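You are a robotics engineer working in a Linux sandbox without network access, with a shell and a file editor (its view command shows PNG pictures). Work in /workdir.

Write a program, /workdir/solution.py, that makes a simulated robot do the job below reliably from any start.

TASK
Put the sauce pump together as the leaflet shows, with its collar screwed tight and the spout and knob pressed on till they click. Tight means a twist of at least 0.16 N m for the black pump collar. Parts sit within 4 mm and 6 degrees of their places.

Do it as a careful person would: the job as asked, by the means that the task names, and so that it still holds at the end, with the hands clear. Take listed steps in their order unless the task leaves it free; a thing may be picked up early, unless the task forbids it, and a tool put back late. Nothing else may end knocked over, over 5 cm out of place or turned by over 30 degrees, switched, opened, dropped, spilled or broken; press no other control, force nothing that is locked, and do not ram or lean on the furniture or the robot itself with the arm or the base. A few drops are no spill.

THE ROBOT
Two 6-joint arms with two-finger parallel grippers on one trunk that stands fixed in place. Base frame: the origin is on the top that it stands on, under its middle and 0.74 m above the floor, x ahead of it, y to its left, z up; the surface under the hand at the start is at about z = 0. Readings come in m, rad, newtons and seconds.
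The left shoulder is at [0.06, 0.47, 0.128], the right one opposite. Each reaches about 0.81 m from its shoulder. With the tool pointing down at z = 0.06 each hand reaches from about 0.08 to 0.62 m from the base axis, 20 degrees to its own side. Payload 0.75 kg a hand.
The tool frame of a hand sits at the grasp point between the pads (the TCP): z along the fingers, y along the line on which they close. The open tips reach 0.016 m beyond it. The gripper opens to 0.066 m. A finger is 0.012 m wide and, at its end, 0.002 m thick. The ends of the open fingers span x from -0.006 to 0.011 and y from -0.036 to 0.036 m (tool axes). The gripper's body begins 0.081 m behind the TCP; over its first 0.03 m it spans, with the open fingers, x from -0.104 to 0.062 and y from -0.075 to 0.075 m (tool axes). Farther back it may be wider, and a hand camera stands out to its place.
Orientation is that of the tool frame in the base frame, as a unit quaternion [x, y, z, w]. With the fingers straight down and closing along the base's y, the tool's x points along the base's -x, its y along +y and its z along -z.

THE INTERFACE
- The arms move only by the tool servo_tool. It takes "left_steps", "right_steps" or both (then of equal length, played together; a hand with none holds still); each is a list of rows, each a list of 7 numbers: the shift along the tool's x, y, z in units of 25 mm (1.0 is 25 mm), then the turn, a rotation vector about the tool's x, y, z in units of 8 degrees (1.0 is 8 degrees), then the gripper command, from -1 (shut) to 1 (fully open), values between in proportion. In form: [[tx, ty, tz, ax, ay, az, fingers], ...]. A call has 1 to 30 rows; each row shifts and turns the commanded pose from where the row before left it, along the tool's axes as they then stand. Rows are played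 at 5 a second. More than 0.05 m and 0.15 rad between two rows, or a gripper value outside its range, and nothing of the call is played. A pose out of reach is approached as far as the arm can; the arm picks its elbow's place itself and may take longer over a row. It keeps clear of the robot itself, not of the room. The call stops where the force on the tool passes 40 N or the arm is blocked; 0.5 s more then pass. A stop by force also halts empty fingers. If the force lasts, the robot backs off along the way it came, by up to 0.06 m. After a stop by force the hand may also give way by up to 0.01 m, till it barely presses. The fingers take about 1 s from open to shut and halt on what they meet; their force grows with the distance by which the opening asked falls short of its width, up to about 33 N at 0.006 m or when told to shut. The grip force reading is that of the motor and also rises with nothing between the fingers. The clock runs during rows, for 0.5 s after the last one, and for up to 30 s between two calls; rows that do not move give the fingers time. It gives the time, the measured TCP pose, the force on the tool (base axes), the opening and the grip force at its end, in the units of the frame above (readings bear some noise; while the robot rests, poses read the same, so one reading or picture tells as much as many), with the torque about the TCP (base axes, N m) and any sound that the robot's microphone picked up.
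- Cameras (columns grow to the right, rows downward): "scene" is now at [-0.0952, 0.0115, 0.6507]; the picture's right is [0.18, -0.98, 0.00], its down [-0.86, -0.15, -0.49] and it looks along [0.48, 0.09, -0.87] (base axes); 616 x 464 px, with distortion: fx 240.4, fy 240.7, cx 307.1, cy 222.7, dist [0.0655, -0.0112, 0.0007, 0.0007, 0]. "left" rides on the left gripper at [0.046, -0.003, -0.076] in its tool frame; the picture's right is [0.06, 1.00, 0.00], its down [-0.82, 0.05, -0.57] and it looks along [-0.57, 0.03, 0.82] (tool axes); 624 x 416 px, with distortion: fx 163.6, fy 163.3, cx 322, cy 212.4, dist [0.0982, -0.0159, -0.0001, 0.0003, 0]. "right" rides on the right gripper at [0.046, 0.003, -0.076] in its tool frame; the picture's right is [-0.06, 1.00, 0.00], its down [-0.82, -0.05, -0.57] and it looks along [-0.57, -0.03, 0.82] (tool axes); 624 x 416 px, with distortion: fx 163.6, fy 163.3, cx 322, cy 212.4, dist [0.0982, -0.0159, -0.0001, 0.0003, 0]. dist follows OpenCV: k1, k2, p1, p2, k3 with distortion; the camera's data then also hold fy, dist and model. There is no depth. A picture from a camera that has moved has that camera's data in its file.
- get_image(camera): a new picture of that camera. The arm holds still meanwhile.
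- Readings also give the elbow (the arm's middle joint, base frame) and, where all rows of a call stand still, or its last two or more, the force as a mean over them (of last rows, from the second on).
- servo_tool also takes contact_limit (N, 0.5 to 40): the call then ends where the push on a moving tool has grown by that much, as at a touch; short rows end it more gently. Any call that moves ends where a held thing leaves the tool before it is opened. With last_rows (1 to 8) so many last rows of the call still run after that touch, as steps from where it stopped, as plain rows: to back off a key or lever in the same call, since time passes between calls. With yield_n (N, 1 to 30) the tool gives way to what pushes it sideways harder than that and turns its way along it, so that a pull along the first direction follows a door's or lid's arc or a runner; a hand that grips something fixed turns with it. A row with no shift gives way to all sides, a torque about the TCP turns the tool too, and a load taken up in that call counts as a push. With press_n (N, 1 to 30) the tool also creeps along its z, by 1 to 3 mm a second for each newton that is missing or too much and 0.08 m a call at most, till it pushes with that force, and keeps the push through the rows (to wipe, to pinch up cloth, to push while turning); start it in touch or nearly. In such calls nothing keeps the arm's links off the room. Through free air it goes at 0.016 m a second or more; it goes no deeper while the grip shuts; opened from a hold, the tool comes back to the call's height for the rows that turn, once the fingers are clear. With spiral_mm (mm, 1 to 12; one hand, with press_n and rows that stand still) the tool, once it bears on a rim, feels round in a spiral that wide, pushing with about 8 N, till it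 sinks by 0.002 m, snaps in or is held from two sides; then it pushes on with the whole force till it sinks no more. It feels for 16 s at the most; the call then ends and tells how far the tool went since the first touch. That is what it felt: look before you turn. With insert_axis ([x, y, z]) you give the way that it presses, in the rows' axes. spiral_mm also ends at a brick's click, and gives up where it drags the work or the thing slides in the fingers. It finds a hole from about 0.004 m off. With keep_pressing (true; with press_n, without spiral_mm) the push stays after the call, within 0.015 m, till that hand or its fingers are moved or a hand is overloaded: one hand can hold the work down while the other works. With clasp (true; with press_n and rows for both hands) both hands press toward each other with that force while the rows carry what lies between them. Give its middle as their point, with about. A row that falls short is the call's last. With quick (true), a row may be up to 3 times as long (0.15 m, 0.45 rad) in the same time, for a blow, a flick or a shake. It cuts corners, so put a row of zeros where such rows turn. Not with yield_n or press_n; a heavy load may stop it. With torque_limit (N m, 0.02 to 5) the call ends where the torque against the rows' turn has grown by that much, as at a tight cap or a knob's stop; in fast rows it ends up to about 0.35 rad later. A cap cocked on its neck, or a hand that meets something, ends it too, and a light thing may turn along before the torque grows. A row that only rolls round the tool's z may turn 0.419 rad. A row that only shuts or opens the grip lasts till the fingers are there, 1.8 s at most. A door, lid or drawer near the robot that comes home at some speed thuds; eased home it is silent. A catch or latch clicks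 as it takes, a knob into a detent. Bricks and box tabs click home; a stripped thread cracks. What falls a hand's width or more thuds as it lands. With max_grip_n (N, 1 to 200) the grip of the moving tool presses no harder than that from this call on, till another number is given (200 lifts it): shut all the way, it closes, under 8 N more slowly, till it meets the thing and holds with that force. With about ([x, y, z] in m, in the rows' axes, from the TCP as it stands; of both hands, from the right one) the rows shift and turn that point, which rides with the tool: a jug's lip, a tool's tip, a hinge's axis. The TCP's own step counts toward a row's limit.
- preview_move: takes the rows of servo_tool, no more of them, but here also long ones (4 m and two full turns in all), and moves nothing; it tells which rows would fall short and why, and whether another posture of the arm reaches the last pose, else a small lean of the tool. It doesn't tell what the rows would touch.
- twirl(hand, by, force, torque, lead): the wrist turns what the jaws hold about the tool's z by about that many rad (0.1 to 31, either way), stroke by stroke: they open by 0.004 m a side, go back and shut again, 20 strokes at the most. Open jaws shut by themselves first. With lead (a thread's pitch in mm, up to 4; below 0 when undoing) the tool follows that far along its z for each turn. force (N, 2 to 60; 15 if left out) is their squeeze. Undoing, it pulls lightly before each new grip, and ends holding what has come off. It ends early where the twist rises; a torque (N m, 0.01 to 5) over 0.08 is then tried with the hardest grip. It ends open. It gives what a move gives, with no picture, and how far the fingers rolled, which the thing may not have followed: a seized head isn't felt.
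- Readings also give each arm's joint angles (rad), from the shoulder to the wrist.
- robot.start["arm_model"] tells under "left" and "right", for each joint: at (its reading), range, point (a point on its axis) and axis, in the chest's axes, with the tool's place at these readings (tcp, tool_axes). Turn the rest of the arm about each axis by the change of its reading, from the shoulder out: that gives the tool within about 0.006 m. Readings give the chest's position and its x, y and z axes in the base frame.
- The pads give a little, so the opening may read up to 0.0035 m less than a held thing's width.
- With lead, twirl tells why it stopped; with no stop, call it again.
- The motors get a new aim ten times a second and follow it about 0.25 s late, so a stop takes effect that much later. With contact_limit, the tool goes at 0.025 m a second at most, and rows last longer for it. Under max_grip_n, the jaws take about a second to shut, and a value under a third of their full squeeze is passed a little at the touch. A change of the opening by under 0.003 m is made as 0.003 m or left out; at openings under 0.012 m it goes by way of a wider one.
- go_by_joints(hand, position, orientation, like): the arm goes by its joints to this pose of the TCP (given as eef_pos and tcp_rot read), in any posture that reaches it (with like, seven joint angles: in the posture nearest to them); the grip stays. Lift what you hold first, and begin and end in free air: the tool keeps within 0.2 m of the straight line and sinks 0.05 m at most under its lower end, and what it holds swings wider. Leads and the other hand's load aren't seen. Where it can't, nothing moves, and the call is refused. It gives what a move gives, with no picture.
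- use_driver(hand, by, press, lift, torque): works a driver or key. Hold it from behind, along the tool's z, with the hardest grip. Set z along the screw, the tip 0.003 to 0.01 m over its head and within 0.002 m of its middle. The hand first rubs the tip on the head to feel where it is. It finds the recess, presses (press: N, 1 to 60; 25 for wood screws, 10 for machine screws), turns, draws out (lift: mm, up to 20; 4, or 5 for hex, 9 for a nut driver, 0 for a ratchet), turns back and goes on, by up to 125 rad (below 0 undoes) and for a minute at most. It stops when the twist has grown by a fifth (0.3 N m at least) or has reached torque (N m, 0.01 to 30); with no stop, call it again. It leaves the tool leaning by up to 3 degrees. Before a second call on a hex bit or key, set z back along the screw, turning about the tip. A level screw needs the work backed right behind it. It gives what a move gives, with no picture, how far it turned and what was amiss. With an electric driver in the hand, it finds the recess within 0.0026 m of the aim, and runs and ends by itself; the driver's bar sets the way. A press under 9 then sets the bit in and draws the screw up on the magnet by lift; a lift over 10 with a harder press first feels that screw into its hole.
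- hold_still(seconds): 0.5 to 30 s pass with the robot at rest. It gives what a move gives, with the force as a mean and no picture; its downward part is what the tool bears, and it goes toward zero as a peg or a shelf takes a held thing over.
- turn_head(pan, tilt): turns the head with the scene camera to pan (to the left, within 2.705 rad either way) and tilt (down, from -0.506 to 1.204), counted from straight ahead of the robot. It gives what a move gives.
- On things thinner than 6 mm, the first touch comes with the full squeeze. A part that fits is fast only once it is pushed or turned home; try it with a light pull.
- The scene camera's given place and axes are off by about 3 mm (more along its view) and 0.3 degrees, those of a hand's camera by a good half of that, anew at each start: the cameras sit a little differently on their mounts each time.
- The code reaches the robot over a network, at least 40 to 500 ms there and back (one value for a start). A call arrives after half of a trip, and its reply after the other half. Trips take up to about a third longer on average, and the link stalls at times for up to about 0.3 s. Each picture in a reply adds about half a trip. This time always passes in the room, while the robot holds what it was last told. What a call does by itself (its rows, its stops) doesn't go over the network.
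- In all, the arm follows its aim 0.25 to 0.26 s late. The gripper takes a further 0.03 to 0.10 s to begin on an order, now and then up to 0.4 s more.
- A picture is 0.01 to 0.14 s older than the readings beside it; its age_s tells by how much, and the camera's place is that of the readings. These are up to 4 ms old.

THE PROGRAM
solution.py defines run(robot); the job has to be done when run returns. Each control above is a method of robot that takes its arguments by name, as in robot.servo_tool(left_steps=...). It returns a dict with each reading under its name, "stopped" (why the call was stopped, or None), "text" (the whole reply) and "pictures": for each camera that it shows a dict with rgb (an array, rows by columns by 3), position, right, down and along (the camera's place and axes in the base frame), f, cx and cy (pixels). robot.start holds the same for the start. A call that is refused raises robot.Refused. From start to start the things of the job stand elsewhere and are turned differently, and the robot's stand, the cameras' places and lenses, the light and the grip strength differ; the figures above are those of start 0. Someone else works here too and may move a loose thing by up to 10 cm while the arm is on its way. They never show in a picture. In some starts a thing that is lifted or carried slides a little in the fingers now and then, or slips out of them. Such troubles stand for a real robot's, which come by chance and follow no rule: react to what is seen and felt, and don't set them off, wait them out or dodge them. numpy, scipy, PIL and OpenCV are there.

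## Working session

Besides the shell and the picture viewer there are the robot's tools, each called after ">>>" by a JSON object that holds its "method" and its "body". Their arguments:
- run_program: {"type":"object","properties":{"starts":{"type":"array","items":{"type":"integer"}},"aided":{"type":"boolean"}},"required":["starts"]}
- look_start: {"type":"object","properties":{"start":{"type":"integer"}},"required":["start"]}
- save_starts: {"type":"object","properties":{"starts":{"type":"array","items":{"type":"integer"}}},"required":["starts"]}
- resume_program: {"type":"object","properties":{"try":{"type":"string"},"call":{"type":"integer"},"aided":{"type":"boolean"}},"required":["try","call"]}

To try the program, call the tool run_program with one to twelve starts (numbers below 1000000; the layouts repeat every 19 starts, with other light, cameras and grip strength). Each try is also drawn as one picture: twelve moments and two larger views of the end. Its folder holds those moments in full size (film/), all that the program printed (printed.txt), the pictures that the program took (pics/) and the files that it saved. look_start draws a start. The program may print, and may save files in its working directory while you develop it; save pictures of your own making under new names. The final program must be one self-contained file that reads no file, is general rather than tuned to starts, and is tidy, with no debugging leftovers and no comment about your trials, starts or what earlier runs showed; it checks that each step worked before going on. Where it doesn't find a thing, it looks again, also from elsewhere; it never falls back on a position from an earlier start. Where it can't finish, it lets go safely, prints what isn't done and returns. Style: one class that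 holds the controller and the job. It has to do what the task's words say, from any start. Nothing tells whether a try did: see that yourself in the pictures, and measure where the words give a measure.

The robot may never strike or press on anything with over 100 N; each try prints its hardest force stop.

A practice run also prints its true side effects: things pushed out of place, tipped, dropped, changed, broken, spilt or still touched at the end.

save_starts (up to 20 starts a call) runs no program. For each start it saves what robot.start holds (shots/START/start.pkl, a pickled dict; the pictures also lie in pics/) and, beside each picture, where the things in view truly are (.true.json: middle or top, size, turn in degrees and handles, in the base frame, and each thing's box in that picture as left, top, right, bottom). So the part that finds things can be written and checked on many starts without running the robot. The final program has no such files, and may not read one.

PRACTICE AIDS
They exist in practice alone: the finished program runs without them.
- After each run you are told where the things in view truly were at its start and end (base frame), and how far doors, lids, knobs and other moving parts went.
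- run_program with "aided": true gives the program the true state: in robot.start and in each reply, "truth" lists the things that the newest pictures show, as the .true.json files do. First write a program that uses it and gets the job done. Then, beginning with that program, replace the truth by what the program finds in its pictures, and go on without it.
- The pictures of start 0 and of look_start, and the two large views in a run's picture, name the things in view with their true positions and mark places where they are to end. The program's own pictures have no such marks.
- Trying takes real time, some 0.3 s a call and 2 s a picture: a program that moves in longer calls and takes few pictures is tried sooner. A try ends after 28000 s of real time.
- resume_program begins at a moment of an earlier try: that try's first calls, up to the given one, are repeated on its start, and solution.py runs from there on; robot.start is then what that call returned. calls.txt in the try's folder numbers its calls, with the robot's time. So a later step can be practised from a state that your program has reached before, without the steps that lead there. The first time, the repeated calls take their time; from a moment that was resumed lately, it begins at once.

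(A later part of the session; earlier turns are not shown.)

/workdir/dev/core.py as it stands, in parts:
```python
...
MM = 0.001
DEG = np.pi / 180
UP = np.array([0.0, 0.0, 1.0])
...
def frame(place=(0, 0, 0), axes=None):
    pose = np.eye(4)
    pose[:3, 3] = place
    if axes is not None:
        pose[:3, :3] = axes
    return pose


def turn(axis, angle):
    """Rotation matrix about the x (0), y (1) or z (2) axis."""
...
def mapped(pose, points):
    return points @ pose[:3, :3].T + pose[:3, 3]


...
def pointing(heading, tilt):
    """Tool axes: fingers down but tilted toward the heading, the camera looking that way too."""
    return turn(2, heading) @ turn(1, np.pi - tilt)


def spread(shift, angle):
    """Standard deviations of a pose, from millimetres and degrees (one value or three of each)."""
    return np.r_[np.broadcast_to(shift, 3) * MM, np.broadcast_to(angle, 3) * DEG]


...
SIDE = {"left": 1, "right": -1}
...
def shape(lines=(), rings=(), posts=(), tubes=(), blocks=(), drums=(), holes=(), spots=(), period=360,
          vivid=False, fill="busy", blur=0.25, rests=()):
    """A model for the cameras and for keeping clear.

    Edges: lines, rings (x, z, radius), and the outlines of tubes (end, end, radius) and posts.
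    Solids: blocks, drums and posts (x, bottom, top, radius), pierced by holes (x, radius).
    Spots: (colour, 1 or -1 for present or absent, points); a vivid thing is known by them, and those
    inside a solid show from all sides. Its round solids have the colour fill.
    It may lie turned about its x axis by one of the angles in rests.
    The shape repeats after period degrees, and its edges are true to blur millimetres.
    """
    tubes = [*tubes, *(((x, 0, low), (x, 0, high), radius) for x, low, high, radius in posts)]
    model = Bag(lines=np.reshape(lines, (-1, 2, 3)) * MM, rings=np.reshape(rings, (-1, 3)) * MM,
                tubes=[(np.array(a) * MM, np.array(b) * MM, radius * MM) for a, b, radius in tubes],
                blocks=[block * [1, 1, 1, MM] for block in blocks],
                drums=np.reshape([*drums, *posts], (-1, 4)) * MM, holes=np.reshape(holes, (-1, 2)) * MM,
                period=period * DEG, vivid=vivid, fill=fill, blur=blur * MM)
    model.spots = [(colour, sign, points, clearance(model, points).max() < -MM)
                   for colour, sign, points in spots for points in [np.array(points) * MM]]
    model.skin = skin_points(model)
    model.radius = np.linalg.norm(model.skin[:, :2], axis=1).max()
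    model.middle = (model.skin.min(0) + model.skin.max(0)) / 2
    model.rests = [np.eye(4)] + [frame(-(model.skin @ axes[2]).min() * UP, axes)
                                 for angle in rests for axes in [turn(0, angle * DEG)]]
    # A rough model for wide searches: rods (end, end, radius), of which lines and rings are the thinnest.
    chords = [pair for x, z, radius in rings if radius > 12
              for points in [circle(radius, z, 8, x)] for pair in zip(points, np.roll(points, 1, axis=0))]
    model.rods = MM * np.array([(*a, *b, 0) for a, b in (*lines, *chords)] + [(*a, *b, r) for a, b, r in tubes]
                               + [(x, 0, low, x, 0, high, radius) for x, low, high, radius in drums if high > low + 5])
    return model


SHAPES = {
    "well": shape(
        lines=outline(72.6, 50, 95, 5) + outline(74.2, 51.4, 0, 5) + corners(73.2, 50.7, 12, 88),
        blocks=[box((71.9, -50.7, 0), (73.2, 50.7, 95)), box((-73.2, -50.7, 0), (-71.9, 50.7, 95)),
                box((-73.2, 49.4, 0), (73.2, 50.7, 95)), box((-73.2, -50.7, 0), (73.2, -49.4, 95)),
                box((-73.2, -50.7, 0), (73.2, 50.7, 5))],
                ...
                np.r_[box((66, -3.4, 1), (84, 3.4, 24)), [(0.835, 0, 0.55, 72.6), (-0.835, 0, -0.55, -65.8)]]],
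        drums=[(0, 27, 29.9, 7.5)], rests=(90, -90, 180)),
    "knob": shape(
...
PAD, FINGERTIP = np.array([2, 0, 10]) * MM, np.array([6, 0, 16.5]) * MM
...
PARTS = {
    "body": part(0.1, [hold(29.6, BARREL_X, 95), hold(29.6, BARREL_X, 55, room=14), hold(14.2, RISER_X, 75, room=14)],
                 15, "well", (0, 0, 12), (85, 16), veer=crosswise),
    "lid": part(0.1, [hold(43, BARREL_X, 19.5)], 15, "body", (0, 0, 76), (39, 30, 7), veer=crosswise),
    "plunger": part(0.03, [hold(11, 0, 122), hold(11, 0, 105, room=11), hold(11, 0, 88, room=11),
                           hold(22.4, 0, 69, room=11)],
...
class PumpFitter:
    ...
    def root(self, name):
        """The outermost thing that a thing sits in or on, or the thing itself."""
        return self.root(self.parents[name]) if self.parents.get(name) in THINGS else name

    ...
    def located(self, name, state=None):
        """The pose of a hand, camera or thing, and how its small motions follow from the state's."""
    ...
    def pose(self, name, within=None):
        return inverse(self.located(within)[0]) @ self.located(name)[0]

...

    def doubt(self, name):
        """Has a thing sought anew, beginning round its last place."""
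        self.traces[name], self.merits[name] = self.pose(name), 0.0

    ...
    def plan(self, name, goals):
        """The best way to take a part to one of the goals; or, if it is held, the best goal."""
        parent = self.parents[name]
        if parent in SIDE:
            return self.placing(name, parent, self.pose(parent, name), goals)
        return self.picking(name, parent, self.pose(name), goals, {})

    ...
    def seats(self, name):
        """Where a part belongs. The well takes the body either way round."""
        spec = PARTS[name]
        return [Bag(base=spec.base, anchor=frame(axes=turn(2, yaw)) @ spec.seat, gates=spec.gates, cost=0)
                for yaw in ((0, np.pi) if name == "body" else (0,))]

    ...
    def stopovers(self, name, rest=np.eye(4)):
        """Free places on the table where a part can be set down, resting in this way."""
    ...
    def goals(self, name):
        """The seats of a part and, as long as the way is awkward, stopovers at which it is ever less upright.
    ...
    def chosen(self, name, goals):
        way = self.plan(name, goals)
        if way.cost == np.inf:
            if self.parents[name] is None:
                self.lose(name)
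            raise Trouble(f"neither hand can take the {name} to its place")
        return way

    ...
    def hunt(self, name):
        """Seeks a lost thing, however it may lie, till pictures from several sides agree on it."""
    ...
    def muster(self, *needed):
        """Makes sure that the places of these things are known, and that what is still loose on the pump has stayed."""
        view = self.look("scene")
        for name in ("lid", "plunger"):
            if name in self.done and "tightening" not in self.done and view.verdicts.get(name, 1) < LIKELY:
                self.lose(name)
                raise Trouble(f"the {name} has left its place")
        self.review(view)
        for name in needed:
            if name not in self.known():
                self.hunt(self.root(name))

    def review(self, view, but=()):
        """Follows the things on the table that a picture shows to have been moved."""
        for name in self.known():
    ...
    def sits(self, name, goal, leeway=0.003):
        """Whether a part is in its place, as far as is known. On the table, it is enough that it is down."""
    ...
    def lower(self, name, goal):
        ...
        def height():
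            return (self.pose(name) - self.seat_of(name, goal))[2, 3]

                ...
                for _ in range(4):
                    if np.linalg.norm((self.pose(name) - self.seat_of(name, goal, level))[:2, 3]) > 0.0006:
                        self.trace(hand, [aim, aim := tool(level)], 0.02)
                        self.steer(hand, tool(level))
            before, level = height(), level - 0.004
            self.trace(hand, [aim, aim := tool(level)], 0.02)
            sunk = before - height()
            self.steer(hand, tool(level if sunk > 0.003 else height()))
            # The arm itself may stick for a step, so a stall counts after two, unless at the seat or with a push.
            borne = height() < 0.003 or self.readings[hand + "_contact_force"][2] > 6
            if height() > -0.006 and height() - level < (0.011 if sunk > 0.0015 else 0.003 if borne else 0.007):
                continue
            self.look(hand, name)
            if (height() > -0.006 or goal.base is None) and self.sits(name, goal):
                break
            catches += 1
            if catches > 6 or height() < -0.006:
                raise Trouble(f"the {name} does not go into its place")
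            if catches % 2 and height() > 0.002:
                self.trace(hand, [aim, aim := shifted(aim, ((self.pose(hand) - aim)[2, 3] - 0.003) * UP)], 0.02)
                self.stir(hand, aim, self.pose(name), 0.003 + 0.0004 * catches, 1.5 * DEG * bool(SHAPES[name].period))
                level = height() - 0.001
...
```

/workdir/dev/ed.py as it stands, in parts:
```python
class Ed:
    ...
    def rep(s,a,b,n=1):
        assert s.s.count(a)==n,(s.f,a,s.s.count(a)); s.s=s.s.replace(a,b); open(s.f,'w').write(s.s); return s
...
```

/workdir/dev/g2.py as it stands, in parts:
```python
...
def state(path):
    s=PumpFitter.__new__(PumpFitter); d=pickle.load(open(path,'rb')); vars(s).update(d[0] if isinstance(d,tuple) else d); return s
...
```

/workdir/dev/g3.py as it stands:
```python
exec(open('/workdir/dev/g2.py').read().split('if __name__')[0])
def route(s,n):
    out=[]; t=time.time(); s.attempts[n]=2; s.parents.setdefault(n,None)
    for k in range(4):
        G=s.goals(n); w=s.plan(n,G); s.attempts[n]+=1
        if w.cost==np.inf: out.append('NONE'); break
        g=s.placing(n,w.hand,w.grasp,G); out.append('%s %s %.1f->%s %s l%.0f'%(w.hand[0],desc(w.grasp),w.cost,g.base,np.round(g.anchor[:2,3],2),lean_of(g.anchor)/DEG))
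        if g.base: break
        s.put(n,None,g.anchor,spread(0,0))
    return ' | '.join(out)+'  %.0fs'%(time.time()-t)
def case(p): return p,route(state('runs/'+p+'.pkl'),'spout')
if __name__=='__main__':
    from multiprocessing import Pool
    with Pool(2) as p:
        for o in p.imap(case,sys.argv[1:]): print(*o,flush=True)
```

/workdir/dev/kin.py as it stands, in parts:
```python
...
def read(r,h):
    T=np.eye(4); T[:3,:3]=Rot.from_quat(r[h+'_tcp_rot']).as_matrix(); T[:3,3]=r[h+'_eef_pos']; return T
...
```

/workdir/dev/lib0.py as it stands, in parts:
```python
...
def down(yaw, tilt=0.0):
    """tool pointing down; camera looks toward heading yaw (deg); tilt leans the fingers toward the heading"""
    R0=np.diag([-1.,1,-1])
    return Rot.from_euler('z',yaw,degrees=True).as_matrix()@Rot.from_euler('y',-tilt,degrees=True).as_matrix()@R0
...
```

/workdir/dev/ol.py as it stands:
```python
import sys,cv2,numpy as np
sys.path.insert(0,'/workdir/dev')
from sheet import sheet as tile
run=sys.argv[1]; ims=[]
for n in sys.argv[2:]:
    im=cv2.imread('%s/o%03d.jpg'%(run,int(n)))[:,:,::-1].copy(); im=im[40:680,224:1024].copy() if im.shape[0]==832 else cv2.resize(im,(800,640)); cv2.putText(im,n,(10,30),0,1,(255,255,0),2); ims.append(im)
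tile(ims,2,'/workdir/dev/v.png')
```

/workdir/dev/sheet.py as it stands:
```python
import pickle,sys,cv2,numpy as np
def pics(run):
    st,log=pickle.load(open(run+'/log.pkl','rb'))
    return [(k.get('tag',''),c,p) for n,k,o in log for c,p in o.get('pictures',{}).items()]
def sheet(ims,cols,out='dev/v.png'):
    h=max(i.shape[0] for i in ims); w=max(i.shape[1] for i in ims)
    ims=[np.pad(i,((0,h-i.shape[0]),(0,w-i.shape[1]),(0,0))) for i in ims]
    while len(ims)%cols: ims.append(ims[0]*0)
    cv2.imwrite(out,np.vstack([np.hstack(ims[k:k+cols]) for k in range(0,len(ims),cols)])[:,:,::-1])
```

```bash
cd /workdir; cp dev/solution_22tries.py solution.py; awk '/SPOILT spout/{f=1} f' runs/043_start7/log.txt | grep -E "SPOILT|pick |!!|= ranked|look " | cut -c1-200 | head -12; echo; grep -nE ">>" runs/043_start5/log.txt | cut -c1-260; grep -E "SPOILT|pick |!! fit|lower |= fit" runs/043_start5/log.txt | cut -c1-150 | head -70
```

```text
247   716    SPOILT spout [([0.485, -0.207, 0.026], 95)]
247   716   !! fit Trouble('dropped on purpose')
249   719    look scene well:0.90 holder:0.89 leaflet:0.90 body:0.89 lid:0.86 plunger:0.86 collar:0.89 knob:0.90 | err 
251   725     look scene well:0.90 holder:0.90 leaflet:0.90 body:0.89 lid:0.85 plunger:0.86 collar:0.90 knob:0.90 | err 
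251   725     = ranked {pose=[492.4 -218.9 6.5 y-174 l85.1] shown=. merit=0.5365} {pose=[490.6 -214.2 13.3 y-165 l85.0] shown=. merit=0.5323} {pose=[500.2 -217.6 8.7 y-158 l91.1] shown=. merit=0.5261}
253   749     look right well:0.81 holder:0.86 leaflet:0.86 body:0.67 lid:0.72 plunger:0.88 collar:0.88 | err 
253   749     = ranked {pose=[455.5 -197.2 45.4 y-38 l99.1] shown=. merit=0.6891} {pose=[459.5 -196.6 47.7 y-52 l109.4] shown=. merit=0.6645} {merit=0.6179 pose=[514.2 -198.6 6.1 y162 l86.2] shown=.} 
256   779     look right well:0.84 holder:0.85 leaflet:0.53 body:0.75 lid:0.76 plunger:0.78 knob:0.83 | err 
256   779     = ranked {pose=[455.0 -197.1 43.8 y-36 l95.6] shown=. merit=0.7509} {pose=[459.6 -197.5 50.3 y-53 l108.4] shown=. merit=0.6912} {merit=0.5083 pose=[513.5 -200.0 8.1 y162 l84.3] shown=.} 
256   779    pick spout {cost=4.761 hand=right grasp=h-0 t-7 x38 z22.4}
258   815      look right well:0.80 holder:0.83 leaflet:0.69 lid:0.82 spout:0.82 | err spout(-1.8 -1.1 -2.6 -35.5 0.6)
260   818      look right well:0.81 holder:0.83 leaflet:0.77 lid:0.71 spout:0.84 | err spout(-1.7 -1.1 -2.5 -35.3 0.4)

876:380   862      >> servo_tool stopped in row 3 (right hand): the force on the tool passed its limit at 42 N (the readings are from after the stop); the commanded pose is now the measured one stops so far: 1, the hardest at 42 N / stopped in row 3 (right han
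883:382   866      >> servo_tool None stops so far: 1, the hardest at 42 N
885:383   868      >> servo_tool None stops so far: 1, the hardest at 42 N
887:384   870      >> servo_tool None stops so far: 1, the hardest at 42 N
912:387   902        >> go_by_joints None stops so far: 1, the hardest at 42 N
913:388   906       >> servo_tool None stops so far: 1, the hardest at 42 N
916:390   908      >> servo_tool None stops so far: 1, the hardest at 42 N
919:392   911      >> servo_tool None stops so far: 1, the hardest at 42 N
921:393   912      >> servo_tool None stops so far: 1, the hardest at 42 N
924:395   916     >> servo_tool None stops so far: 1, the hardest at 42 N
927:396   917      >> servo_tool None stops so far: 1, the hardest at 42 N
939:398   922       >> servo_tool None stops so far: 1, the hardest at 42 N
945:401   924      >> servo_tool None stops so far: 1, the hardest at 42 N
947:402   926      >> servo_tool None stops so far: 1, the hardest at 42 N
949:403   927      >> servo_tool None stops so far: 1, the hardest at 42 N
953:405   929      >> servo_tool None stops so far: 1, the hardest at 42 N
955:406   930      >> servo_tool None stops so far: 1, the hardest at 42 N
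957:407   932      >> servo_tool None stops so far: 1, the hardest at 42 N
959:408   933      >> servo_tool None stops so far: 1, the hardest at 42 N
961:409   934      >> servo_tool None stops so far: 1, the hardest at 42 N
963:410   935      >> servo_tool None stops so far: 1, the hardest at 42 N
965:411   937      >> servo_tool None stops so far: 1, the hardest at 42 N
967:412   938      >> servo_tool None stops so far: 1, the hardest at 42 N
969:413   939      >> servo_tool None stops so far: 1, the hardest at 42 N
976:415   942      >> servo_tool None stops so far: 1, the hardest at 42 N
978:416   944      >> servo_tool None stops so far: 1, the hardest at 42 N
980:417   947      >> servo_tool None stops so far: 1, the hardest at 42 N
1008:420   983       >> servo_tool None stops so far: 1, the hardest at 42 N
1011:422   986      >> servo_tool None stops so far: 1, the hardest at 42 N
1014:424   988      >> servo_tool None stops so far: 1, the hardest at 42 N
1016:425   989      >> servo_tool None stops so far: 1, the hardest at 42 N
1019:427   992     >> servo_tool None stops so far: 1, the hardest at 42 N
1022:428   994      >> servo_tool None stops so far: 1, the hardest at 42 N
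1034:430  1003       >> servo_tool None stops so far: 1, the hardest at 42 N
1035:431  1004       >> servo_tool None stops so far: 1, the hardest at 42 N
1041:434  1007      >> servo_tool None stops so far: 1, the hardest at 42 N
1043:435  1009      >> servo_tool None stops so far: 1, the hardest at 42 N
1045:436  1010      >> servo_tool None stops so far: 1, the hardest at 42 N
1049:438  1012      >> servo_tool None stops so far: 1, the hardest at 42 N
1051:439  1014      >> servo_tool None stops so far: 1, the hardest at 42 N
1053:440  1015      >> servo_tool None stops so far: 1, the hardest at 42 N
1055:441  1016      >> servo_tool None stops so far: 1, the hardest at 42 N
1057:442  1018      >> servo_tool None stops so far: 1, the hardest at 42 N
1059:443  1019      >> servo_tool None stops so far: 1, the hardest at 42 N
1061:444  1021      >> servo_tool None stops so far: 1, the hardest at 42 N
1068:446  1024      >> servo_tool None stops so far: 1, the hardest at 42 N
1070:447  1026      >> servo_tool None stops so far: 1, the hardest at 42 N
1072:448  1028      >> servo_tool None stops so far: 1, the hardest at 42 N
1092:451  1065        >> servo_tool None stops so far: 1, the hardest at 42 N
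1095:452  1071       >> servo_tool None stops so far: 1, the hardest at 42 N
1098:454  1074      >> servo_tool None stops so far: 1, the hardest at 42 N
1101:456  1077      >> servo_tool None stops so far: 1, the hardest at 42 N
1103:457  1078      >> servo_tool None stops so far: 1, the hardest at 42 N
1106:459  1081     >> servo_tool None stops so far: 1, the hardest at 42 N
1109:460  1083      >> servo_tool None stops so far: 1, the hardest at 42 N
1116:462  1104     >> servo_tool None stops so far: 1, the hardest at 42 N
1117:463  1110     >> servo_tool None stops so far: 1, the hardest at 42 N
1118:464  1111     >> servo_tool None stops so far: 1, the hardest at 42 N
1122:465  1113    >> servo_tool None stops so far: 1, the hardest at 42 N
1124:466  1115    >> servo_tool None stops so far: 1, the hardest at 42 N
1135:468  1122       >> servo_tool None stops so far: 1, the hardest at 42 N
1136:469  1127       >> servo_tool None stops so far: 1, the hardest at 42 N
1146:471  1159      >> servo_tool None stops so far: 1, the hardest at 42 N
1155:473  1185      >> servo_tool None stops so far: 1, the hardest at 42 N
1156:474  1188      >> servo_tool None stops so far: 1, the hardest at 42 N
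1179:476  1223       >> servo_tool None stops so far: 1, the hardest at 42 N
1182:478  1226      >> servo_tool None stops so far: 1, the hardest at 42 N
1185:480  1228      >> servo_tool None stops so far: 1, the hardest at 42 N
1187:481  1229      >> servo_tool None stops so far: 1, the hardest at 42 N
1190:483  1232     >> servo_tool None stops so far: 1, the hardest at 42 N
1193:484  1234      >> servo_tool None stops so far: 1, the hardest at 42 N
1205:486  1240       >> servo_tool None stops so far: 1, the hardest at 42 N
1211:489  1243      >> servo_tool None stops so far: 1, the hardest at 42 N
1213:490  1244      >> servo_tool None stops so far: 1, the hardest at 42 N
1215:491  1246      >> servo_tool None stops so far: 1, the hardest at 42 N
1219:493  1248      >> servo_tool None stops so far: 1, the hardest at 42 N
1221:494  1249      >> servo_tool None stops so far: 1, the hardest at 42 N
1223:495  1251      >> servo_tool None stops so far: 1, the hardest at 42 N
1225:496  1252      >> servo_tool None stops so far: 1, the hardest at 42 N
1227:497  1254      >> servo_tool None stops so far: 1, the hardest at 42 N
1234:499  1256      >> servo_tool None stops so far: 1, the hardest at 42 N
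1236:500  1258      >> servo_tool None stops so far: 1, the hardest at 42 N
1238:501  1261      >> servo_tool None stops so far: 1, the hardest at 42 N
1258:504  1297        >> servo_tool None stops so far: 1, the hardest at 42 N
1261:505  1304       >> servo_tool None stops so far: 1, the hardest at 42 N
1262:506  1305       >> servo_tool None stops so far: 1, the hardest at 42 N
1265:508  1307      >> servo_tool None stops so far: 1, the hardest at 42 N
1268:510  1310      >> servo_tool None stops so far: 1, the hardest at 42 N
1270:511  1311      >> servo_tool None stops so far: 1, the hardest at 42 N
1273:513  1314     >> servo_tool None stops so far: 1, the hardest at 42 N
1276:514  1316      >> servo_tool None stops so far: 1, the hardest at 42 N
1283:516  1323     >> servo_tool None stops so far: 1, the hardest at 42 N
1284:517  1324     >> servo_tool None stops so far: 1, the hardest at 42 N
1288:518  1326    >> servo_tool None stops so far: 1, the hardest at 42 N
1290:519  1328    >> servo_tool None stops so far: 1, the hardest at 42 N
1301:521  1336       >> servo_tool None heard: thud, thud, thud / stops so far: 1, the hardest at 42 N
1302:522  1338       >> servo_tool None stops so far: 1, the hardest at 42 N
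1312:524  1365      >> servo_tool None stops so far: 1, the hardest at 42 N
1321:526  1383       >> servo_tool None stops so far: 1, the hardest at 42 N
1324:527  1390      >> servo_tool None stops so far: 1, the hardest at 42 N
1347:529  1425       >> servo_tool None stops so far: 1, the hardest at 42 N
1350:531  1428      >> servo_tool None stops so far: 1, the hardest at 42 N
1353:533  1430      >> servo_tool None stops so far: 1, the hardest at 42 N
1355:534  1431      >> servo_tool None stops so far: 1, the hardest at 42 N
1358:536  1434     >> servo_tool None stops so far: 1, the hardest at 42 N
1361:537  1436      >> servo_tool None stops so far: 1, the hardest at 42 N
1371:539  1449       >> servo_tool None stops so far: 1, the hardest at 42 N
1372:540  1456       >> servo_tool None stops so far: 1, the hardest at 42 N
1373:541  1460       >> servo_tool None stops so far: 1, the hardest at 42 N
1380:544  1464      >> servo_tool None stops so far: 1, the hardest at 42 N
1382:545  1465      >> servo_tool None stops so far: 1, the hardest at 42 N
1384:546  1467      >> servo_tool None stops so far: 1, the hardest at 42 N
1389:548  1469      >> servo_tool None stops so far: 1, the hardest at 42 N
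1391:549  1470      >> servo_tool None stops so far: 1, the hardest at 42 N
1393:550  1471      >> servo_tool None stops so far: 1, the hardest at 42 N
1395:551  1473      >> servo_tool None stops so far: 1, the hardest at 42 N
1397:552  1474      >> servo_tool None stops so far: 1, the hardest at 42 N
1399:553  1476      >> servo_tool None stops so far: 1, the hardest at 42 N
1401:554  1477      >> servo_tool None stops so far: 1, the hardest at 42 N
1403:555  1479      >> servo_tool None stops so far: 1, the hardest at 42 N
1405:556  1480      >> servo_tool None stops so far: 1, the hardest at 42 N
1407:557  1482      >> servo_tool None stops so far: 1, the hardest at 42 N
1414:559  1484      >> servo_tool None stops so far: 1, the hardest at 42 N
1416:560  1487      >> servo_tool None stops so far: 1, the hardest at 42 N
1418:561  1490      >> servo_tool None stops so far: 1, the hardest at 42 N
1429:563  1498       >> servo_tool None stops so far: 1, the hardest at 42 N
1430:564  1500       >> servo_tool None stops so far: 1, the hardest at 42 N
1433:565  1506      >> servo_tool None stops so far: 1, the hardest at 42 N
1437:567  1509     >> servo_tool None stops so far: 1, the hardest at 42 N
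1439:568  1510     >> servo_tool None stops so far: 1, the hardest at 42 N
1441:569  1512     >> servo_tool None stops so far: 1, the hardest at 42 N
1443:570  1514     >> servo_tool None stops so far: 1, the hardest at 42 N
1445:571  1515     >> servo_tool None stops so far: 1, the hardest at 42 N
1447:572  1517     >> servo_tool None stops so far: 1, the hardest at 42 N
1449:573  1519     >> servo_tool None stops so far: 1, the hardest at 42 N
1451:574  1521     >> servo_tool None stops so far: 1, the hardest at 42 N
1453:575  1523     >> servo_tool None stops so far: 1, the hardest at 42 N
1455:576  1525     >> servo_tool None heard: snap / stops so far: 1, the hardest at 42 N
1457:577  1526     >> servo_tool None stops so far: 1, the hardest at 42 N
1460:578  1528      >> servo_tool None stops so far: 1, the hardest at 42 N
1462:579  1531     >> servo_tool None stops so far: 1, the hardest at 42 N
1474:581  1539     >> servo_tool None stops so far: 1, the hardest at 42 N
 24    78    pick body {cost=0.1465 hand=left grasp=h-90 t15 x-31 z95.0}
 35   114     lower body {base=well cost=0.006755 hand=left}
 77   182   = fit True 25.7s
 78   182    pick lid {cost=0.2587 hand=left grasp=h-90 t7 x-31 z19.5}
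 88   200     lower lid {base=body cost=0.05643 hand=left}
121   259   = fit True 13.7s
122   259    pick plunger {cost=0.007312 hand=right grasp=h120 t23 x0 z122.0}
133   287     lower plunger {base=body cost=0.006372 hand=right}
140   301     !! lower Trouble('the plunger has slid in the fingers')
141   306   !! fit Trouble('the plunger has slid in the fingers')
142   306     lower plunger {base=body cost=0.651 hand=right}
177   367     !! lower Trouble('the plunger has slid in the fingers')
178   373   !! fit Trouble('the plunger has slid in the fingers')
179   373     lower plunger {base=body cost=0.07773 hand=right}
187   387     !! lower Trouble('the plunger has slid in the fingers')
188   392   !! fit Trouble('the plunger has slid in the fingers')
189   392     lower plunger {base=body cost=0.7202 hand=right}
192   396     !! lower Trouble('the plunger has slid in the fingers')
193   402   !! fit Trouble('the plunger has slid in the fingers')
194   402     lower plunger {base=body cost=0.7067 hand=right}
197   404     !! lower Trouble('the plunger has slid in the fingers')
198   408   !! fit Trouble('the plunger has slid in the fingers')
199   408     lower plunger {base=body cost=0.6515 hand=right}
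243   471   = fit True 5.8s
244   471    pick spout {cost=0.1697 hand=right grasp=h165 t15 x0 z15.0}
257   502    SPOILT spout [([0.259, -0.297, 0.007], 90)]
257   502   !! fit Trouble('dropped on purpose')
265   570    pick spout {cost=9.809 hand=right grasp=h180 t-0 x24 z22.8}
275   617     lower spout {base=None anchor=[200.0 -200.0 9.4 y-135 l90.0] cost=8.141 hand=right}
293   644   = fit False 172.5s
294   644    pick spout {cost=10.95 hand=right grasp=h180 t-0 x24 z22.8}
304   689     lower spout {base=None anchor=[200.0 -280.0 9.4 y180 l90.0] cost=10.01 hand=right}
326   720   = fit False 93.1s
327   720    pick spout {cost=12.06 hand=right grasp=h-90 t90 x0 z6.0}
337   770     lower spout {base=None anchor=[200.0 -260.0 9.4 y135 l90.0] cost=11.47 hand=right}
355   797   = fit False 100.5s
356   797    pick spout {cost=13.04 hand=right grasp=h-90 t90 x0 z6.0}
366   842     lower spout {base=None anchor=[200.0 -280.0 9.4 y180 l90.0] cost=13.01 hand=right}
385   870   = fit False 114.7s
386   870    pick spout {cost=10.79 hand=right grasp=h-75 t45 x-1 z8.1}
397   917     lower spout {base=None anchor=[220.0 -260.0 9.4 y-135 l90.0] cost=15.2 hand=right}
418   947   = fit False 79.2s
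419   947    pick spout {cost=14.33 hand=right grasp=h180 t-0 x24 z23.2}
429   994     lower spout {base=None anchor=[280.0 -40.0 9.4 y90 l90.0] cost=13.44 hand=right}
449  1028   = fit False 106.9s
450  1028    pick spout {cost=6.551 hand=left grasp=h180 t7 x24 z23.2}
466  1115    SPOILT spout [([0.348, -0.233, 0.102], 7)]
466  1115   !! fit Trouble('dropped on purpose')
475  1188    pick spout {cost=10.32 hand=right grasp=h-90 t90 x0 z6.0}
485  1234     lower spout {base=None anchor=[320.0 -120.0 9.4 y180 l90.0] cost=8.739 hand=right}
502  1261   = fit False 142.5s
503  1261    pick spout {cost=6.563 hand=left grasp=h180 t-0 x24 z22.9}
519  1328    SPOILT spout [([0.309, -0.174, 0.116], 10)]
519  1328   !! fit Trouble('dropped on purpose')
528  1390    pick spout {cost=7.368 hand=left grasp=h180 t23 x25 z22.9}
538  1436     lower spout {base=body cost=4.428 hand=left}
580  1531   = fit True 142.2s
```

```bash
cd /workdir && awk '$1>=256 && $1<=272' runs/043_start7/log.txt | grep -vE "stopovers|plan spout|ranked \." | cut -c1-170 | head -40; echo; awk '$1>=366 && $1<=384' runs/043_start5/log.txt | grep -v "stops so far: 1, the hardest at 42 N$" | cut -c1-170 | head -40
```

```text
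256   779     look right well:0.84 holder:0.85 leaflet:0.53 body:0.75 lid:0.76 plunger:0.78 knob:0.83 | err 
256   779     = ranked {pose=[455.0 -197.1 43.8 y-36 l95.6] shown=. merit=0.7509} {pose=[459.6 -197.5 50.3 y-53 l108.4] shown=. merit=0.6912} {merit=0.5083 pose=[513.5 -2
256   779    goals spout
256   779     = plan {cost=inf} 0.8s
256   779     = plan {cost=4.761 hand=right grasp=h-0 t-7 x38 z22.4} 7.9s
256   779    = goals . 39.3s
256   779    = plan {cost=4.761 hand=right grasp=h-0 t-7 x38 z22.4} 7.7s
256   779    pick spout {cost=4.761 hand=right grasp=h-0 t-7 x38 z22.4}
256   779     approach right spout [41.3 8.4 27.2 y167 l119.7] 0.63
256   779      park left
256   779      travel right [521.7 -257.9 60.0 y-88 l127.5]
257   815       glide right z 61.2 err [-1.5 -1.5  1.9] 0.2 F [ 2.5 -0.2  2.6] w 20.8 T 0.06
258   815      look right well:0.80 holder:0.83 leaflet:0.69 lid:0.82 spout:0.82 | err spout(-1.8 -1.1 -2.6 -35.5 0.6)
259   818      glide right z 43.4 err [ 0.   0.7 -1. ] 0.2 F [16.8  2.7 -2.9] w 20.8 T -0.02
260   818      look right well:0.81 holder:0.83 leaflet:0.77 lid:0.71 spout:0.84 | err spout(-1.7 -1.1 -2.5 -35.3 0.4)
261   820      glide right z 31.5 err [ 0.4 -0.3  0.3] 0.6 F [15.3  3.4 -4.1] w 20.8 T -0.06
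262   821      glide right z 27.3 err [-0.2 -0.1 -0.2] 0.2 F [14.5  2.6 -4.9] w 20.8 T 0.00
263   821      look right well:0.77 holder:0.80 leaflet:0.80 lid:0.88 spout:0.85 | err spout(-1.6 -1.1 -2.3 -35.2 0.3)
264   824     squeeze right 0 -> 8.6 33.0
264   824     raise_hand right 0.03
265   826      push  right z 58.1 err [ 1.1  0.2 -0.2] 0.3 F [ 1.2  0.8 -5.6] w 8.6 T 0.01
266   826     look right well:0.79 holder:0.85 leaflet:0.86 lid:0.79 spout:0.84 | err spout(-1.4 -0.6 -2.3 -39.7 -0.2)
266   826        in hand spout grip pt [ 1.  -0.6  9.1] axis [ 0.069 -0.899 -0.433] world [458.2 -197.2 76.2 y-40 l97.8]
266   826    = plan {cost=inf} 0.0s
266   826   !! fit Trouble('neither hand can take the spout to its place')
266   826   back_off
266   826   fit spout
267   826    look scene well:0.90 holder:0.90 leaflet:0.90 body:0.89 lid:0.84 plunger:0.86 collar:0.89 spout:0.87 knob:0.90 | err 
267   826    goals spout
267   826     = plan {cost=inf} 0.0s
267   826     = plan {cost=inf} 0.0s
267   826     = plan {cost=inf} 0.0s
267   826     = plan {cost=inf} 0.0s
267   826    = goals . 108.3s
267   826    = plan {cost=inf} 0.0s
267   826   !! fit Trouble('neither hand can take the spout to its place')
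267   826   back_off
267   826   fit spout
268   826    look scene well:0.90 holder:0.90 leaflet:0.90 body:0.89 lid:0.84 plunger:0.86 collar:0.90 spout:0.71 knob:0.90 | err 
268   826    goals spout

366   842     look right holder:0.87 leaflet:0.89 collar:0.86 spout:0.81 | err spout(0.2 3.4 -0.6 -4.6 -0.1)
366   842        in hand spout grip pt [ 0.3 -0.2  8.4] axis [-1.    -0.018  0.015] world [200.4 -258.3 39.9 y130 l89.9]
366   842    plan spout .
366   842    = plan {base=None anchor=[200.0 -280.0 9.4 y180 l90.0] cost=13.01 hand=right} 0.1s
366   842    deliver spout .
366   842     plan spout .
366   842     = plan {base=None anchor=[200.0 -280.0 9.4 y180 l90.0] cost=13.01 hand=right} 0.1s
366   842     lower spout {base=None anchor=[200.0 -280.0 9.4 y180 l90.0] cost=13.01 hand=right}
366   842      park left
366   842      travel right [199.9 -273.8 41.9 y-163 l178.6]
367   846       glide right z 42.8 err [-0.2  0.9  1.2] 0.3 F [ 2.7  3.  -1.7] w 17.8 T -0.03
368   846      look right well:0.85 holder:0.86 spout:0.80 | err spout(-1.2 2.9 -1.3 -0.3 -0.6)
368   846         in hand spout grip pt [ 0.4 -0.3  8.5] axis [-1.    -0.011  0.011] world [199.3 -279.2 34.4 y-179 l89.4]
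369   846      look scene well:0.90 holder:0.89 leaflet:0.90 body:0.88 lid:0.89 plunger:0.87 collar:0.90 spout:0.85 knob:0.90 | err spout(-0.9 2.0 -0.6 1.2 -0.4)
369   846         in hand spout grip pt [ 0.6 -0.6  8.2] axis [-1.     0.005  0.015] world [199.6 -279.5 34.8 y-178 l89.6]
370   849      glide right z 37.0 err [ 0.9 -0.6  0.4] 0.4 F [1.8 0.4 4.3] w 17.8 T -0.04
371   850      push  right z 31.5 err [-0.1 -0.1 -1.2] 0.2 F [1.8 0.  2.5] w 17.8 T -0.03
372   852      push  right z 28.4 err [-0.9  0.1 -0.3] 0.2 F [0.6 0.9 3.2] w 17.8 T -0.07
373   852      look right well:0.84 holder:0.87 spout:0.81 | err spout(-1.0 2.2 0.0 -0.1 -0.3)
373   852         in hand spout grip pt [ 0.7 -0.6  8.3] axis [-1.     0.004  0.011] world [198.2 -280.2 20.0 y180 l89.7]
374   854      push  right z 28.6 err [-1.4 -0.1 -0.2] 0.3 F [-3.  -4.4 -0.9] w 17.8 T -0.04
375   855      push  right z 28.1 err [-0.1  0.5 -0.7] 0.4 F [-2.  -0.8 -0.5] w 17.8 T 0.04
376   856      push  right z 24.7 err [-0.4  0.2 -0.1] 0.1 F [0.2 1.  3.3] w 17.8 T -0.05
377   858      push  right z 20.9 err [ 0.2 -0.5  0.1] 0.3 F [1.1 1.6 2.3] w 17.8 T -0.04
378   859      push  right z 17.1 err [0.3 0.1 0.3] 0.3 F [0.  0.1 6.3] w 17.8 T 0.03
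379   860      push  right z 14.8 err [1.5 0.1 2. ] 0.3 F [ 0.5 -2.3 16.5] w 16.7 T 0.08
380   862      >> servo_tool stopped in row 3 (right hand): the force on the tool passed its limit at 42 N (the readings are from after the stop); the commanded pose is n
380   862      push  right z 14.9 err [1.4 0.2 6.1] 0.4 F [-1.4 -2.   4.8] w 16.5 T -0.00
381   862      look right well:0.86 holder:0.87 spout:0.62 | err spout(-3.0 3.2 -21.7 -0.4 -12.0)
381   862         in hand spout grip pt [-3.5 -0.8 12.4] axis [-0.976  0.103 -0.195] world [201.2 -275.3 1.5 y179 l78.0]
381   862      sits spout {base=None anchor=[200.0 -280.0 9.4 y180 l90.0] cost=13.01 hand=right}
381   862      = sits True 0.0s
381   862     let_go right
382   866      bear 0 [200.8 -272.7 15.0 y89 l179.4] F [ 2.5  2.  -1.4] T [ 0.04  0.02 -0.06] w 16.5 [('plunger', [0.14, 0.053, 0.098], 0), ('spout', [0.167, -0.261, 0.02
383   868      squeeze right 0.0375 -> 37.6 0.0
384   870      push  right z 69.4 err [-1.7 -0.4 -0.7] 0.2 F [ 0.9  1.2 -4.8] w 37.6 T -0.04
```

```bash
cd /workdir && python3 dev/ol.py runs/043_start7 256 260; ls runs/043_start7 | grep -E "^o2[67]" | tr '\n' ' '
```

```text
o260.jpg o263.jpg o266.jpg o267.jpg o268.jpg o269.jpg o270.jpg o271.jpg o272.jpg o273.jpg o274.jpg 
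```

```bash
cd /workdir && cat > dev/g4.py <<'E'
exec(open('/workdir/dev/g2.py').read().split('if __name__')[0])
for p in sys.argv[1:]:
    s=state('runs/'+p+'.pkl'); P=s.pose('spout'); sk=mapped(P,SHAPES['spout'].skin); sl=s.slots['spout']
    print(p,s.parents.get('spout','lost'),np.round(P[:3,3]/MM,1),'zrow',np.round(P[2,:3],3),'lowest %.1f'%(sk[:,2].min()/MM),'tip %.1f'%(mapped(P,np.array([80.5,0,3.6])*MM)[2]/MM),'sd',np.round(np.sqrt(np.diag(s.cov[sl,sl]))/spread(1,1),1))
E
python3 dev/g4.py 043_start5/state{265,294,327,356,386,419,450,475,503,528} 042_start10/state{220,256,288,315,344,375,402,437} 042_start7/state{258,294,323,352}
```

```text
043_start5/state265 None [ 270.  -258.     9.1] zrow [-0.037  0.999 -0.013] lowest -0.6 tip 6.1 sd [1.5 0.7 1.  1.4 0.4 0.9]
043_start5/state294 None [ 200.5 -199.9    7.4] zrow [-0.002  1.     0.01 ] lowest -2.0 tip 7.3 sd [0.9 0.8 0.5 1.  0.5 2.1]
043_start5/state327 None [ 199.9 -280.     9. ] zrow [-0.033  0.999 -0.003] lowest -0.5 tip 6.3 sd [0.6 0.8 0.5 0.9 0.4 1.3]
043_start5/state356 None [ 199.8 -259.3    7.8] zrow [-0.031  0.999  0.009] lowest -1.6 tip 5.4 sd [0.5 0.8 0.5 0.8 0.4 0.7]
043_start5/state386 None [ 198.7 -280.8    8.4] zrow [-0.12   0.993  0.008] lowest -5.4 tip -1.2 sd [0.5 0.7 0.4 0.8 0.3 0.6]
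043_start5/state419 None [ 219.5 -261.5    7.7] zrow [-0.049  0.999  0.004] lowest -1.8 tip 3.7 sd [0.5 1.1 0.5 0.9 0.3 0.8]
043_start5/state450 None [279.4 -39.6   8.5] zrow [-0.059  0.998 -0.002] lowest -1.0 tip 3.8 sd [0.4 0.7 0.4 1.  0.4 1.2]
043_start5/state475 None [ 336.9 -154.     8.8] zrow [-0.071  0.997  0.016] lowest -1.2 tip 3.1 sd [0.4 0.7 0.4 1.5 0.4 1. ]
043_start5/state503 None [ 318.6 -119.8    8.8] zrow [-0.058  0.998  0.004] lowest -0.6 tip 4.1 sd [0.4 0.7 0.4 0.8 0.4 0.7]
043_start5/state528 None [300.7 120.    8.9] zrow [-0.048  0.998  0.029] lowest -0.5 tip 5.1 sd [0.5 0.7 0.5 1.3 0.4 0.6]
042_start10/state220 None [501.2 -75.3   7.3] zrow [-0.03   0.998 -0.049] lowest -3.2 tip 4.7 sd [1.2 0.8 1.4 1.5 0.8 1. ]
042_start10/state256 None [202.1  -2.1   8.1] zrow [-0.022  1.    -0.01 ] lowest -1.6 tip 6.3 sd [1.  1.  0.6 0.8 0.3 0.8]
042_start10/state288 None [199.6   0.4   7.4] zrow [-0.028  0.999  0.02 ] lowest -2.0 tip 5.2 sd [1.  1.1 0.5 0.8 0.5 0.9]
042_start10/state315 None [199.1   0.9   7.8] zrow [-0.041  0.999  0.017] lowest -1.7 tip 4.5 sd [1.  1.1 0.5 0.8 0.5 0.8]
042_start10/state344 None [200.    0.6   7.9] zrow [-0.042  0.999 -0.004] lowest -1.6 tip 4.6 sd [0.9 1.1 0.5 0.8 0.5 0.8]
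042_start10/state375 None [197.7   1.5   8. ] zrow [-0.048  0.998  0.03 ] lowest -1.4 tip 4.2 sd [0.9 1.1 0.5 0.8 0.4 0.8]
042_start10/state402 None [199.9   0.3   8.6] zrow [-0.065  0.998  0.018] lowest -1.0 tip 3.4 sd [0.9 1.1 0.5 0.8 0.5 0.8]
042_start10/state437 None [199.4   0.4   6.3] zrow [-0.025  1.     0.008] lowest -3.2 tip 4.3 sd [0.9 1.1 0.4 0.8 0.5 0.9]
042_start7/state258 None [ 317.1 -299.9    8.7] zrow [-0.047 -0.999  0.009] lowest -0.7 tip 5.0 sd [1.2 0.7 1.4 1.5 0.4 1. ]
042_start7/state294 None [200.    1.    8.9] zrow [-0.035 -0.999 -0.006] lowest -0.7 tip 6.0 sd [1.1 0.9 0.6 1.1 0.3 2.5]
042_start7/state323 None [183.3 218.8   9.4] zrow [-0.044  0.999  0.011] lowest -0.1 tip 5.9 sd [1.2 0.9 0.9 1.5 0.5 1.1]
042_start7/state352 None [308.4 164.6  10.1] zrow [-0.005 -1.    -0.009] lowest 0.4 tip 9.7 sd [1.1 0.8 0.9 1.5 0.4 1.1]
```

```bash
cd /workdir && cat dev/x6.py; python3 - <<'E'
exec(open('dev/ed.py').read())
Ed('src/b_shapes.py').rep('''vivid=False, fill="busy", blur=0.25, rests=()):''','''vivid=False, fill="busy", blur=0.25, rests=(), dip=0):''').rep('''    It may lie turned about its x axis by one of the angles in rests.''','''    It may lie turned about its x axis by one of the angles in rests, with that axis pointing down by dip.''').rep('''for axes in [turn(0, angle * DEG)]]''','''for axes in [turn(1, dip * DEG) @ turn(0, angle * DEG)]]''').rep('''rests=(90, -90, 180)),''','''rests=(90, -90, 180), dip=3.2),''')
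Ed('src/d_filter.py').rep('''    def doubt(self, name):''','''    def ground(self, name):
        """Corrects the pose of a thing that seems to be sunk in the table."""
        for _ in range(3):
            pose, rates = self.located(name)
            point = min(mapped(pose, SHAPES[name].skin), key=lambda point: point[2])
            rise = np.r_[UP, np.cross(point, UP)] @ rates
            self.state -= self.cov @ rise * min(point[2], 0) / (rise @ self.cov @ rise + (0.1 * MM) ** 2)

    def doubt(self, name):''')
Ed('src/h_steps.py').rep('''                self.hunt(self.root(name))
''','''                self.hunt(self.root(name))
            if name in PARTS and self.parents[name] is None:
                self.ground(name)
''').rep('''            # The arm itself may stick for a step, so a stall counts after two, unless at the seat or with a push.
            borne = height() < 0.003 or self.readings[hand + "_contact_force"][2] > 6
''','''            push = self.readings[hand + "_contact_force"][2]
            if goal.base is None and (height() < 0.002 or push > 12 and self.sits(name, goal)):
                break
            # The arm itself may stick for a step, so a stall counts after two, unless at the seat or with a push.
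            borne = height() < 0.003 or push > 6
''').rep('''if (height() > -0.006 or goal.base is None) and self.sits''','''if (height() > -0.006 or goal.base is None) and self.sits''')
Ed('src/g_plan.py').rep('''        way = self.plan(name, goals)
        if way.cost == np.inf:
            if self.parents[name] is None:''','''        """The best way to one of the goals. Failing all, a held part is laid down with the fingers pointing down."""
        way, parent = self.plan(name, goals), self.parents[name]
        if way.cost == np.inf and parent in SIDE and name not in self.clicked:
            pose = frame(axes=pointing(0, 0)) @ self.pose(name, parent)
            lowest = min(mapped(pose, SHAPES[name].skin)[:, 2].min(), -FINGERTIP[2])
            way = self.plan(name, self.stopovers(name, frame((pose[2, 3] - lowest) * UP, pose[:3, :3])))
        if way.cost == np.inf:
            if parent is None:''')
E
cat src/*.py > dev/core.py; python3 dev/g4.py 043_start5/state386 >/dev/null; cat > dev/g5.py <<'E'
exec(open('/workdir/dev/g3.py').read().split('def case')[0])
def case(p):
    s=state('runs/'+p+'.pkl'); s.parents.setdefault('spout',None)
    if s.parents['spout'] in SIDE:
        w=s.chosen('spout',s.seats('spout')); return p,w.cost,np.round(w.anchor,3)
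    a=s.pose('spout'); h=s.pose('right'); s.ground('spout'); b=s.pose('spout')
    return p,'dz %.1f dip %.3f>%.3f hand %.1f'%((b-a)[2,3]/MM,a[2,0],b[2,0],np.linalg.norm((s.pose('right')-h)[:3,3])/MM),route(s,'spout')
if __name__=='__main__':
    from multiprocessing import Pool
    with Pool(2) as p:
        for o in p.imap(case,sys.argv[1:]): print(*o,flush=True)
E
python3 dev/g5.py 043_start7/state267 043_start5/state{265,294,327,386,450} 042_start10/state{220,437}
```

```text
def run(robot):
    s=resumed(robot,'/workdir/runs/037_start4/state162.pkl'); s.holds.setdefault('right',PARTS['plunger'].holds[0])
    print(s.parents,s.done)
    try:
        s.let_go('right'); s.check_lid(s.sight('right','plunger')); s.done.add('plunger'); print(s.done); s.assemble()
    except Exception as e: s.say(traceback.format_exc()); print('CRASH',repr(e))
    s.say('END',[(NAMES[t['name']],t['centre'],t['yaw'],t['tilt']) for t in s.robot.last.get('truth',[])])
043_start7/state267 1.6580772831524326 [[ 0.719 -0.372  0.587  0.24 ]
 [ 0.686  0.245 -0.685 -0.26 ]
 [ 0.111  0.895  0.431  0.008]
 [ 0.     0.     0.     1.   ]]
043_start5/state265 dz 0.4 dip -0.037>-0.044 hand 0.1 r h180 t-7 x24 z23.9 6.7->None [ 0.14 -0.26] l0 | r h-0 t23 x0 z15.0 0.5->body [0.03 0.  ] l0  36s
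043_start5/state294 dz 2.0 dip -0.002>-0.013 hand 0.3 l h-0 t15 x23 z23.8 4.9->None [0.24 0.24] l0 | l h-15 t15 x0 z15.0 0.1->body [0.03 0.  ] l0  42s
043_start5/state327 dz 0.5 dip -0.033>-0.038 hand 0.1 r h-0 t0 x24 z23.9 6.1->None [ 0.18 -0.22] l0 | r h165 t15 x0 z15.0 0.1->body [0.03 0.  ] l0  38s
043_start5/state386 dz 1.5 dip -0.120>-0.067 hand 1.5 r h180 t-7 x24 z23.9 5.1->None [ 0.16 -0.3 ] l0 | r h-0 t15 x0 z15.0 0.4->body [0.03 0.  ] l0  35s
043_start5/state450 dz 0.9 dip -0.059>-0.061 hand 0.1 l h180 t7 x24 z23.0 6.5->body [0.03 0.  ] l0  39s
042_start10/state220 dz 2.4 dip -0.030>-0.054 hand 0.1 r h180 t7 x38 z23.1 12.3->None [0.2 0. ] l90 | l h180 t15 x25 z23.0 5.8->body [0.03 0.  ] l0  82s
042_start10/state437 dz 3.2 dip -0.025>-0.054 hand 0.4 l h180 t15 x25 z23.0 5.8->body [0.03 0.  ] l0  31s
```

```bash
cd /workdir && ls dev/x*.py; for f in dev/x3.py dev/x4.py dev/x5.py; do echo "## $f"; cat $f | cut -c1-220; done
```

```text
dev/x1.py
dev/x2.py
dev/x3.py
dev/x4.py
dev/x5.py
dev/x6.py
dev/x7.py
## dev/x3.py

def run(robot):
    s=resumed(robot,'/workdir/runs/026_start2/look216.pkl'); s.done.add('plunger'); s.__dict__.pop('todo',None)
    try: s.assemble()
    except Exception as e: s.say(traceback.format_exc()); print('CRASH',repr(e))
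    s.say('END',[(NAMES[t['name']],t['centre'],t['yaw'],t['tilt']) for t in s.robot.last.get('truth',[])])
## dev/x4.py

def run(robot):
    """practice only: drops every part on purpose and photographs the results"""
    s=Dbg(robot); rng=np.random.default_rng(int(abs(robot.start['right_eef_pos'][0])*1e6)+int(robot.start['pictures']['scene']['rgb'].sum())); s.attempt(s.survey); used=[]
    for name in rng.permutation(list(PARTS)):
        name=str(name)
        try:
            s.muster(name); way=s.chosen(name,s.stopovers(name)); s.pick(name,way); hand=way.hand
            spots=np.mgrid[0.14:0.46:0.02,-0.34:0.35:0.02,:1].reshape(3,-1).T
            g=s.gap(spots+.02*UP,[name])
            for u in used: g=np.minimum(g,np.linalg.norm(spots-u,axis=1)-.05)
            for _ in range(200):
                k=rng.choice(np.argsort(-g)[:120]); h=rng.uniform(.05,.17); lean=rng.choice([0,0,30,55])*DEG*(name!='lid')
                P=frame(spots[k]+h*UP,turn(2,rng.uniform(0,7))@turn(0,lean)@turn(2,rng.uniform(0,7))); tool=P@s.pose(hand,name)
                j=s.joints_for(hand,tool)
                if j is not None and s.reach_cost(hand,tool,.04)<.6 and s.room(hand,[j],None,(name,s.pose(name,hand)))[0]>.02: break
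            s.travel(hand,tool); s.lose(name); s.grips[hand]=FULL_OPENING
            s.slide(hand,shifted(tool,[rng.normal(0,.015),rng.normal(0,.015),.03]),.08); s.squeeze(hand,FULL_OPENING); used.append(spots[k])
            s.say('DROP',name,brief(P),[(t['centre'],t['tilt']) for t in s.robot.last['truth'] if NAMES.get(t['name'])==name])
            s.merits[name]=1; s.raise_hand(hand,.05)
        except Exception as e: s.say(traceback.format_exc()); s.attempt(s.back_off)
    for hand in SIDE: s.attempt(s.park,hand)
    scene=s.look('scene'); truth={NAMES.get(t['name']):t for t in s.robot.last['truth']}; sets={'scene':s.robot.n}
    for name in PARTS:
        if name in truth and name not in s.known():
            views=[scene]; sets[name]=[]
            for k,off in enumerate((.05,.05,.01)):
                try:
                    place=np.array(truth[name]['centre'])+[rng.normal(0,off),rng.normal(0,off),0]
                    hand,tool=s.vantage(place,views); tool=shifted(tool,max(0,.135-tool[2,3])*UP); s.park(OTHER[hand]); s.travel(hand,tool); v=s.look(hand); sets[name].append(s.robot.n)
                    s.parents['k%d'%k]=None; s.anchors['k%d'%k]=s.pose(v.eye); s.slots['k%d'%k]=slice(0,6); views.append(Bag(eye='k%d'%k))
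                except Exception as e: s.say(traceback.format_exc())
    json.dump(sets,open('sets.json','w')); print([(n,t['tilt'],t['centre'][2]) for n,t in truth.items() if n in PARTS])
## dev/x5.py

class Clumsy(Dbg):
    """practice only: drops or lays down parts on purpose, then lets the program recover"""
    def spoil(s,name,mode):
        rng=s.rng; s.say('SPOIL',name,mode)
        if mode in('drop','near'):
            s.pick(name,s.chosen(name,s.goals(name))); hand=s.parents[name]; a,b=s.pose(name)[:3,3],s.pose('well')[:3,3]
            for _ in range(500):
                p=a+(b-a)*rng.uniform(.1,.9)+rng.normal(0,.03,3); p[2]=rng.uniform(.05,.16)
                P=frame(p,turn(2,rng.uniform(0,7))@turn(0,rng.choice([0,25])*DEG*(name!='lid'))@turn(2,rng.uniform(0,7))); P=P if mode=='drop' else frame(a+(b-a)/np.linalg.norm(b-a)*rng.uniform(0,.05)+rng.normal(0,.008,3
                if j is not None and s.reach_cost(hand,tool,.04)<(.6 if mode=='drop' else 3) and s.room(hand,[j],None,(name,s.pose(name,hand)))[0]>.012: break
            s.travel(hand,tool); s.lose(name); s.grips[hand]=FULL_OPENING
            s.slide(hand,shifted(tool,[rng.normal(0,.01),rng.normal(0,.01),.03]),.08); s.squeeze(hand,FULL_OPENING)
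        else:
            for k in mode:
                s.muster(name); G=s.stopovers(name,SHAPES[name].rests[k]); s.pick(name,s.chosen(name,G)); s.deliver(name,G)
            s.lose(name); s.traces[name]=frame(s.traces[name][:3,3]+[rng.normal(0,.04),rng.normal(0,.04),.12])
        s.say('SPOILT',name,[(t['centre'],t['tilt']) for t in s.robot.last.get('truth',[]) if NAMES.get(t['name'])==name])
    def fit(s,name):
        if name in s.todo: s.muster('well',name); s.spoil(name,s.todo.pop(name))
        return super().fit(name)
def run(robot):
    s=Clumsy(robot); seed=int(robot.start['pictures']['scene']['rgb'].sum()); s.rng=np.random.default_rng(seed)
    import os
    for k,todo in enumerate(eval(open('/workdir/dev/todo.txt').read())):
        try: os.mkdir('/tmp/todo%d'%k); break
        except FileExistsError: pass
    s.todo=todo; print(todo)
    try: s.assemble()
    except Exception as e: s.say(traceback.format_exc()); print('CRASH',repr(e))
    s.say('END',[(NAMES[t['name']],t['centre'],t['yaw'],t['tilt']) for t in s.robot.last.get('truth',[])])
```

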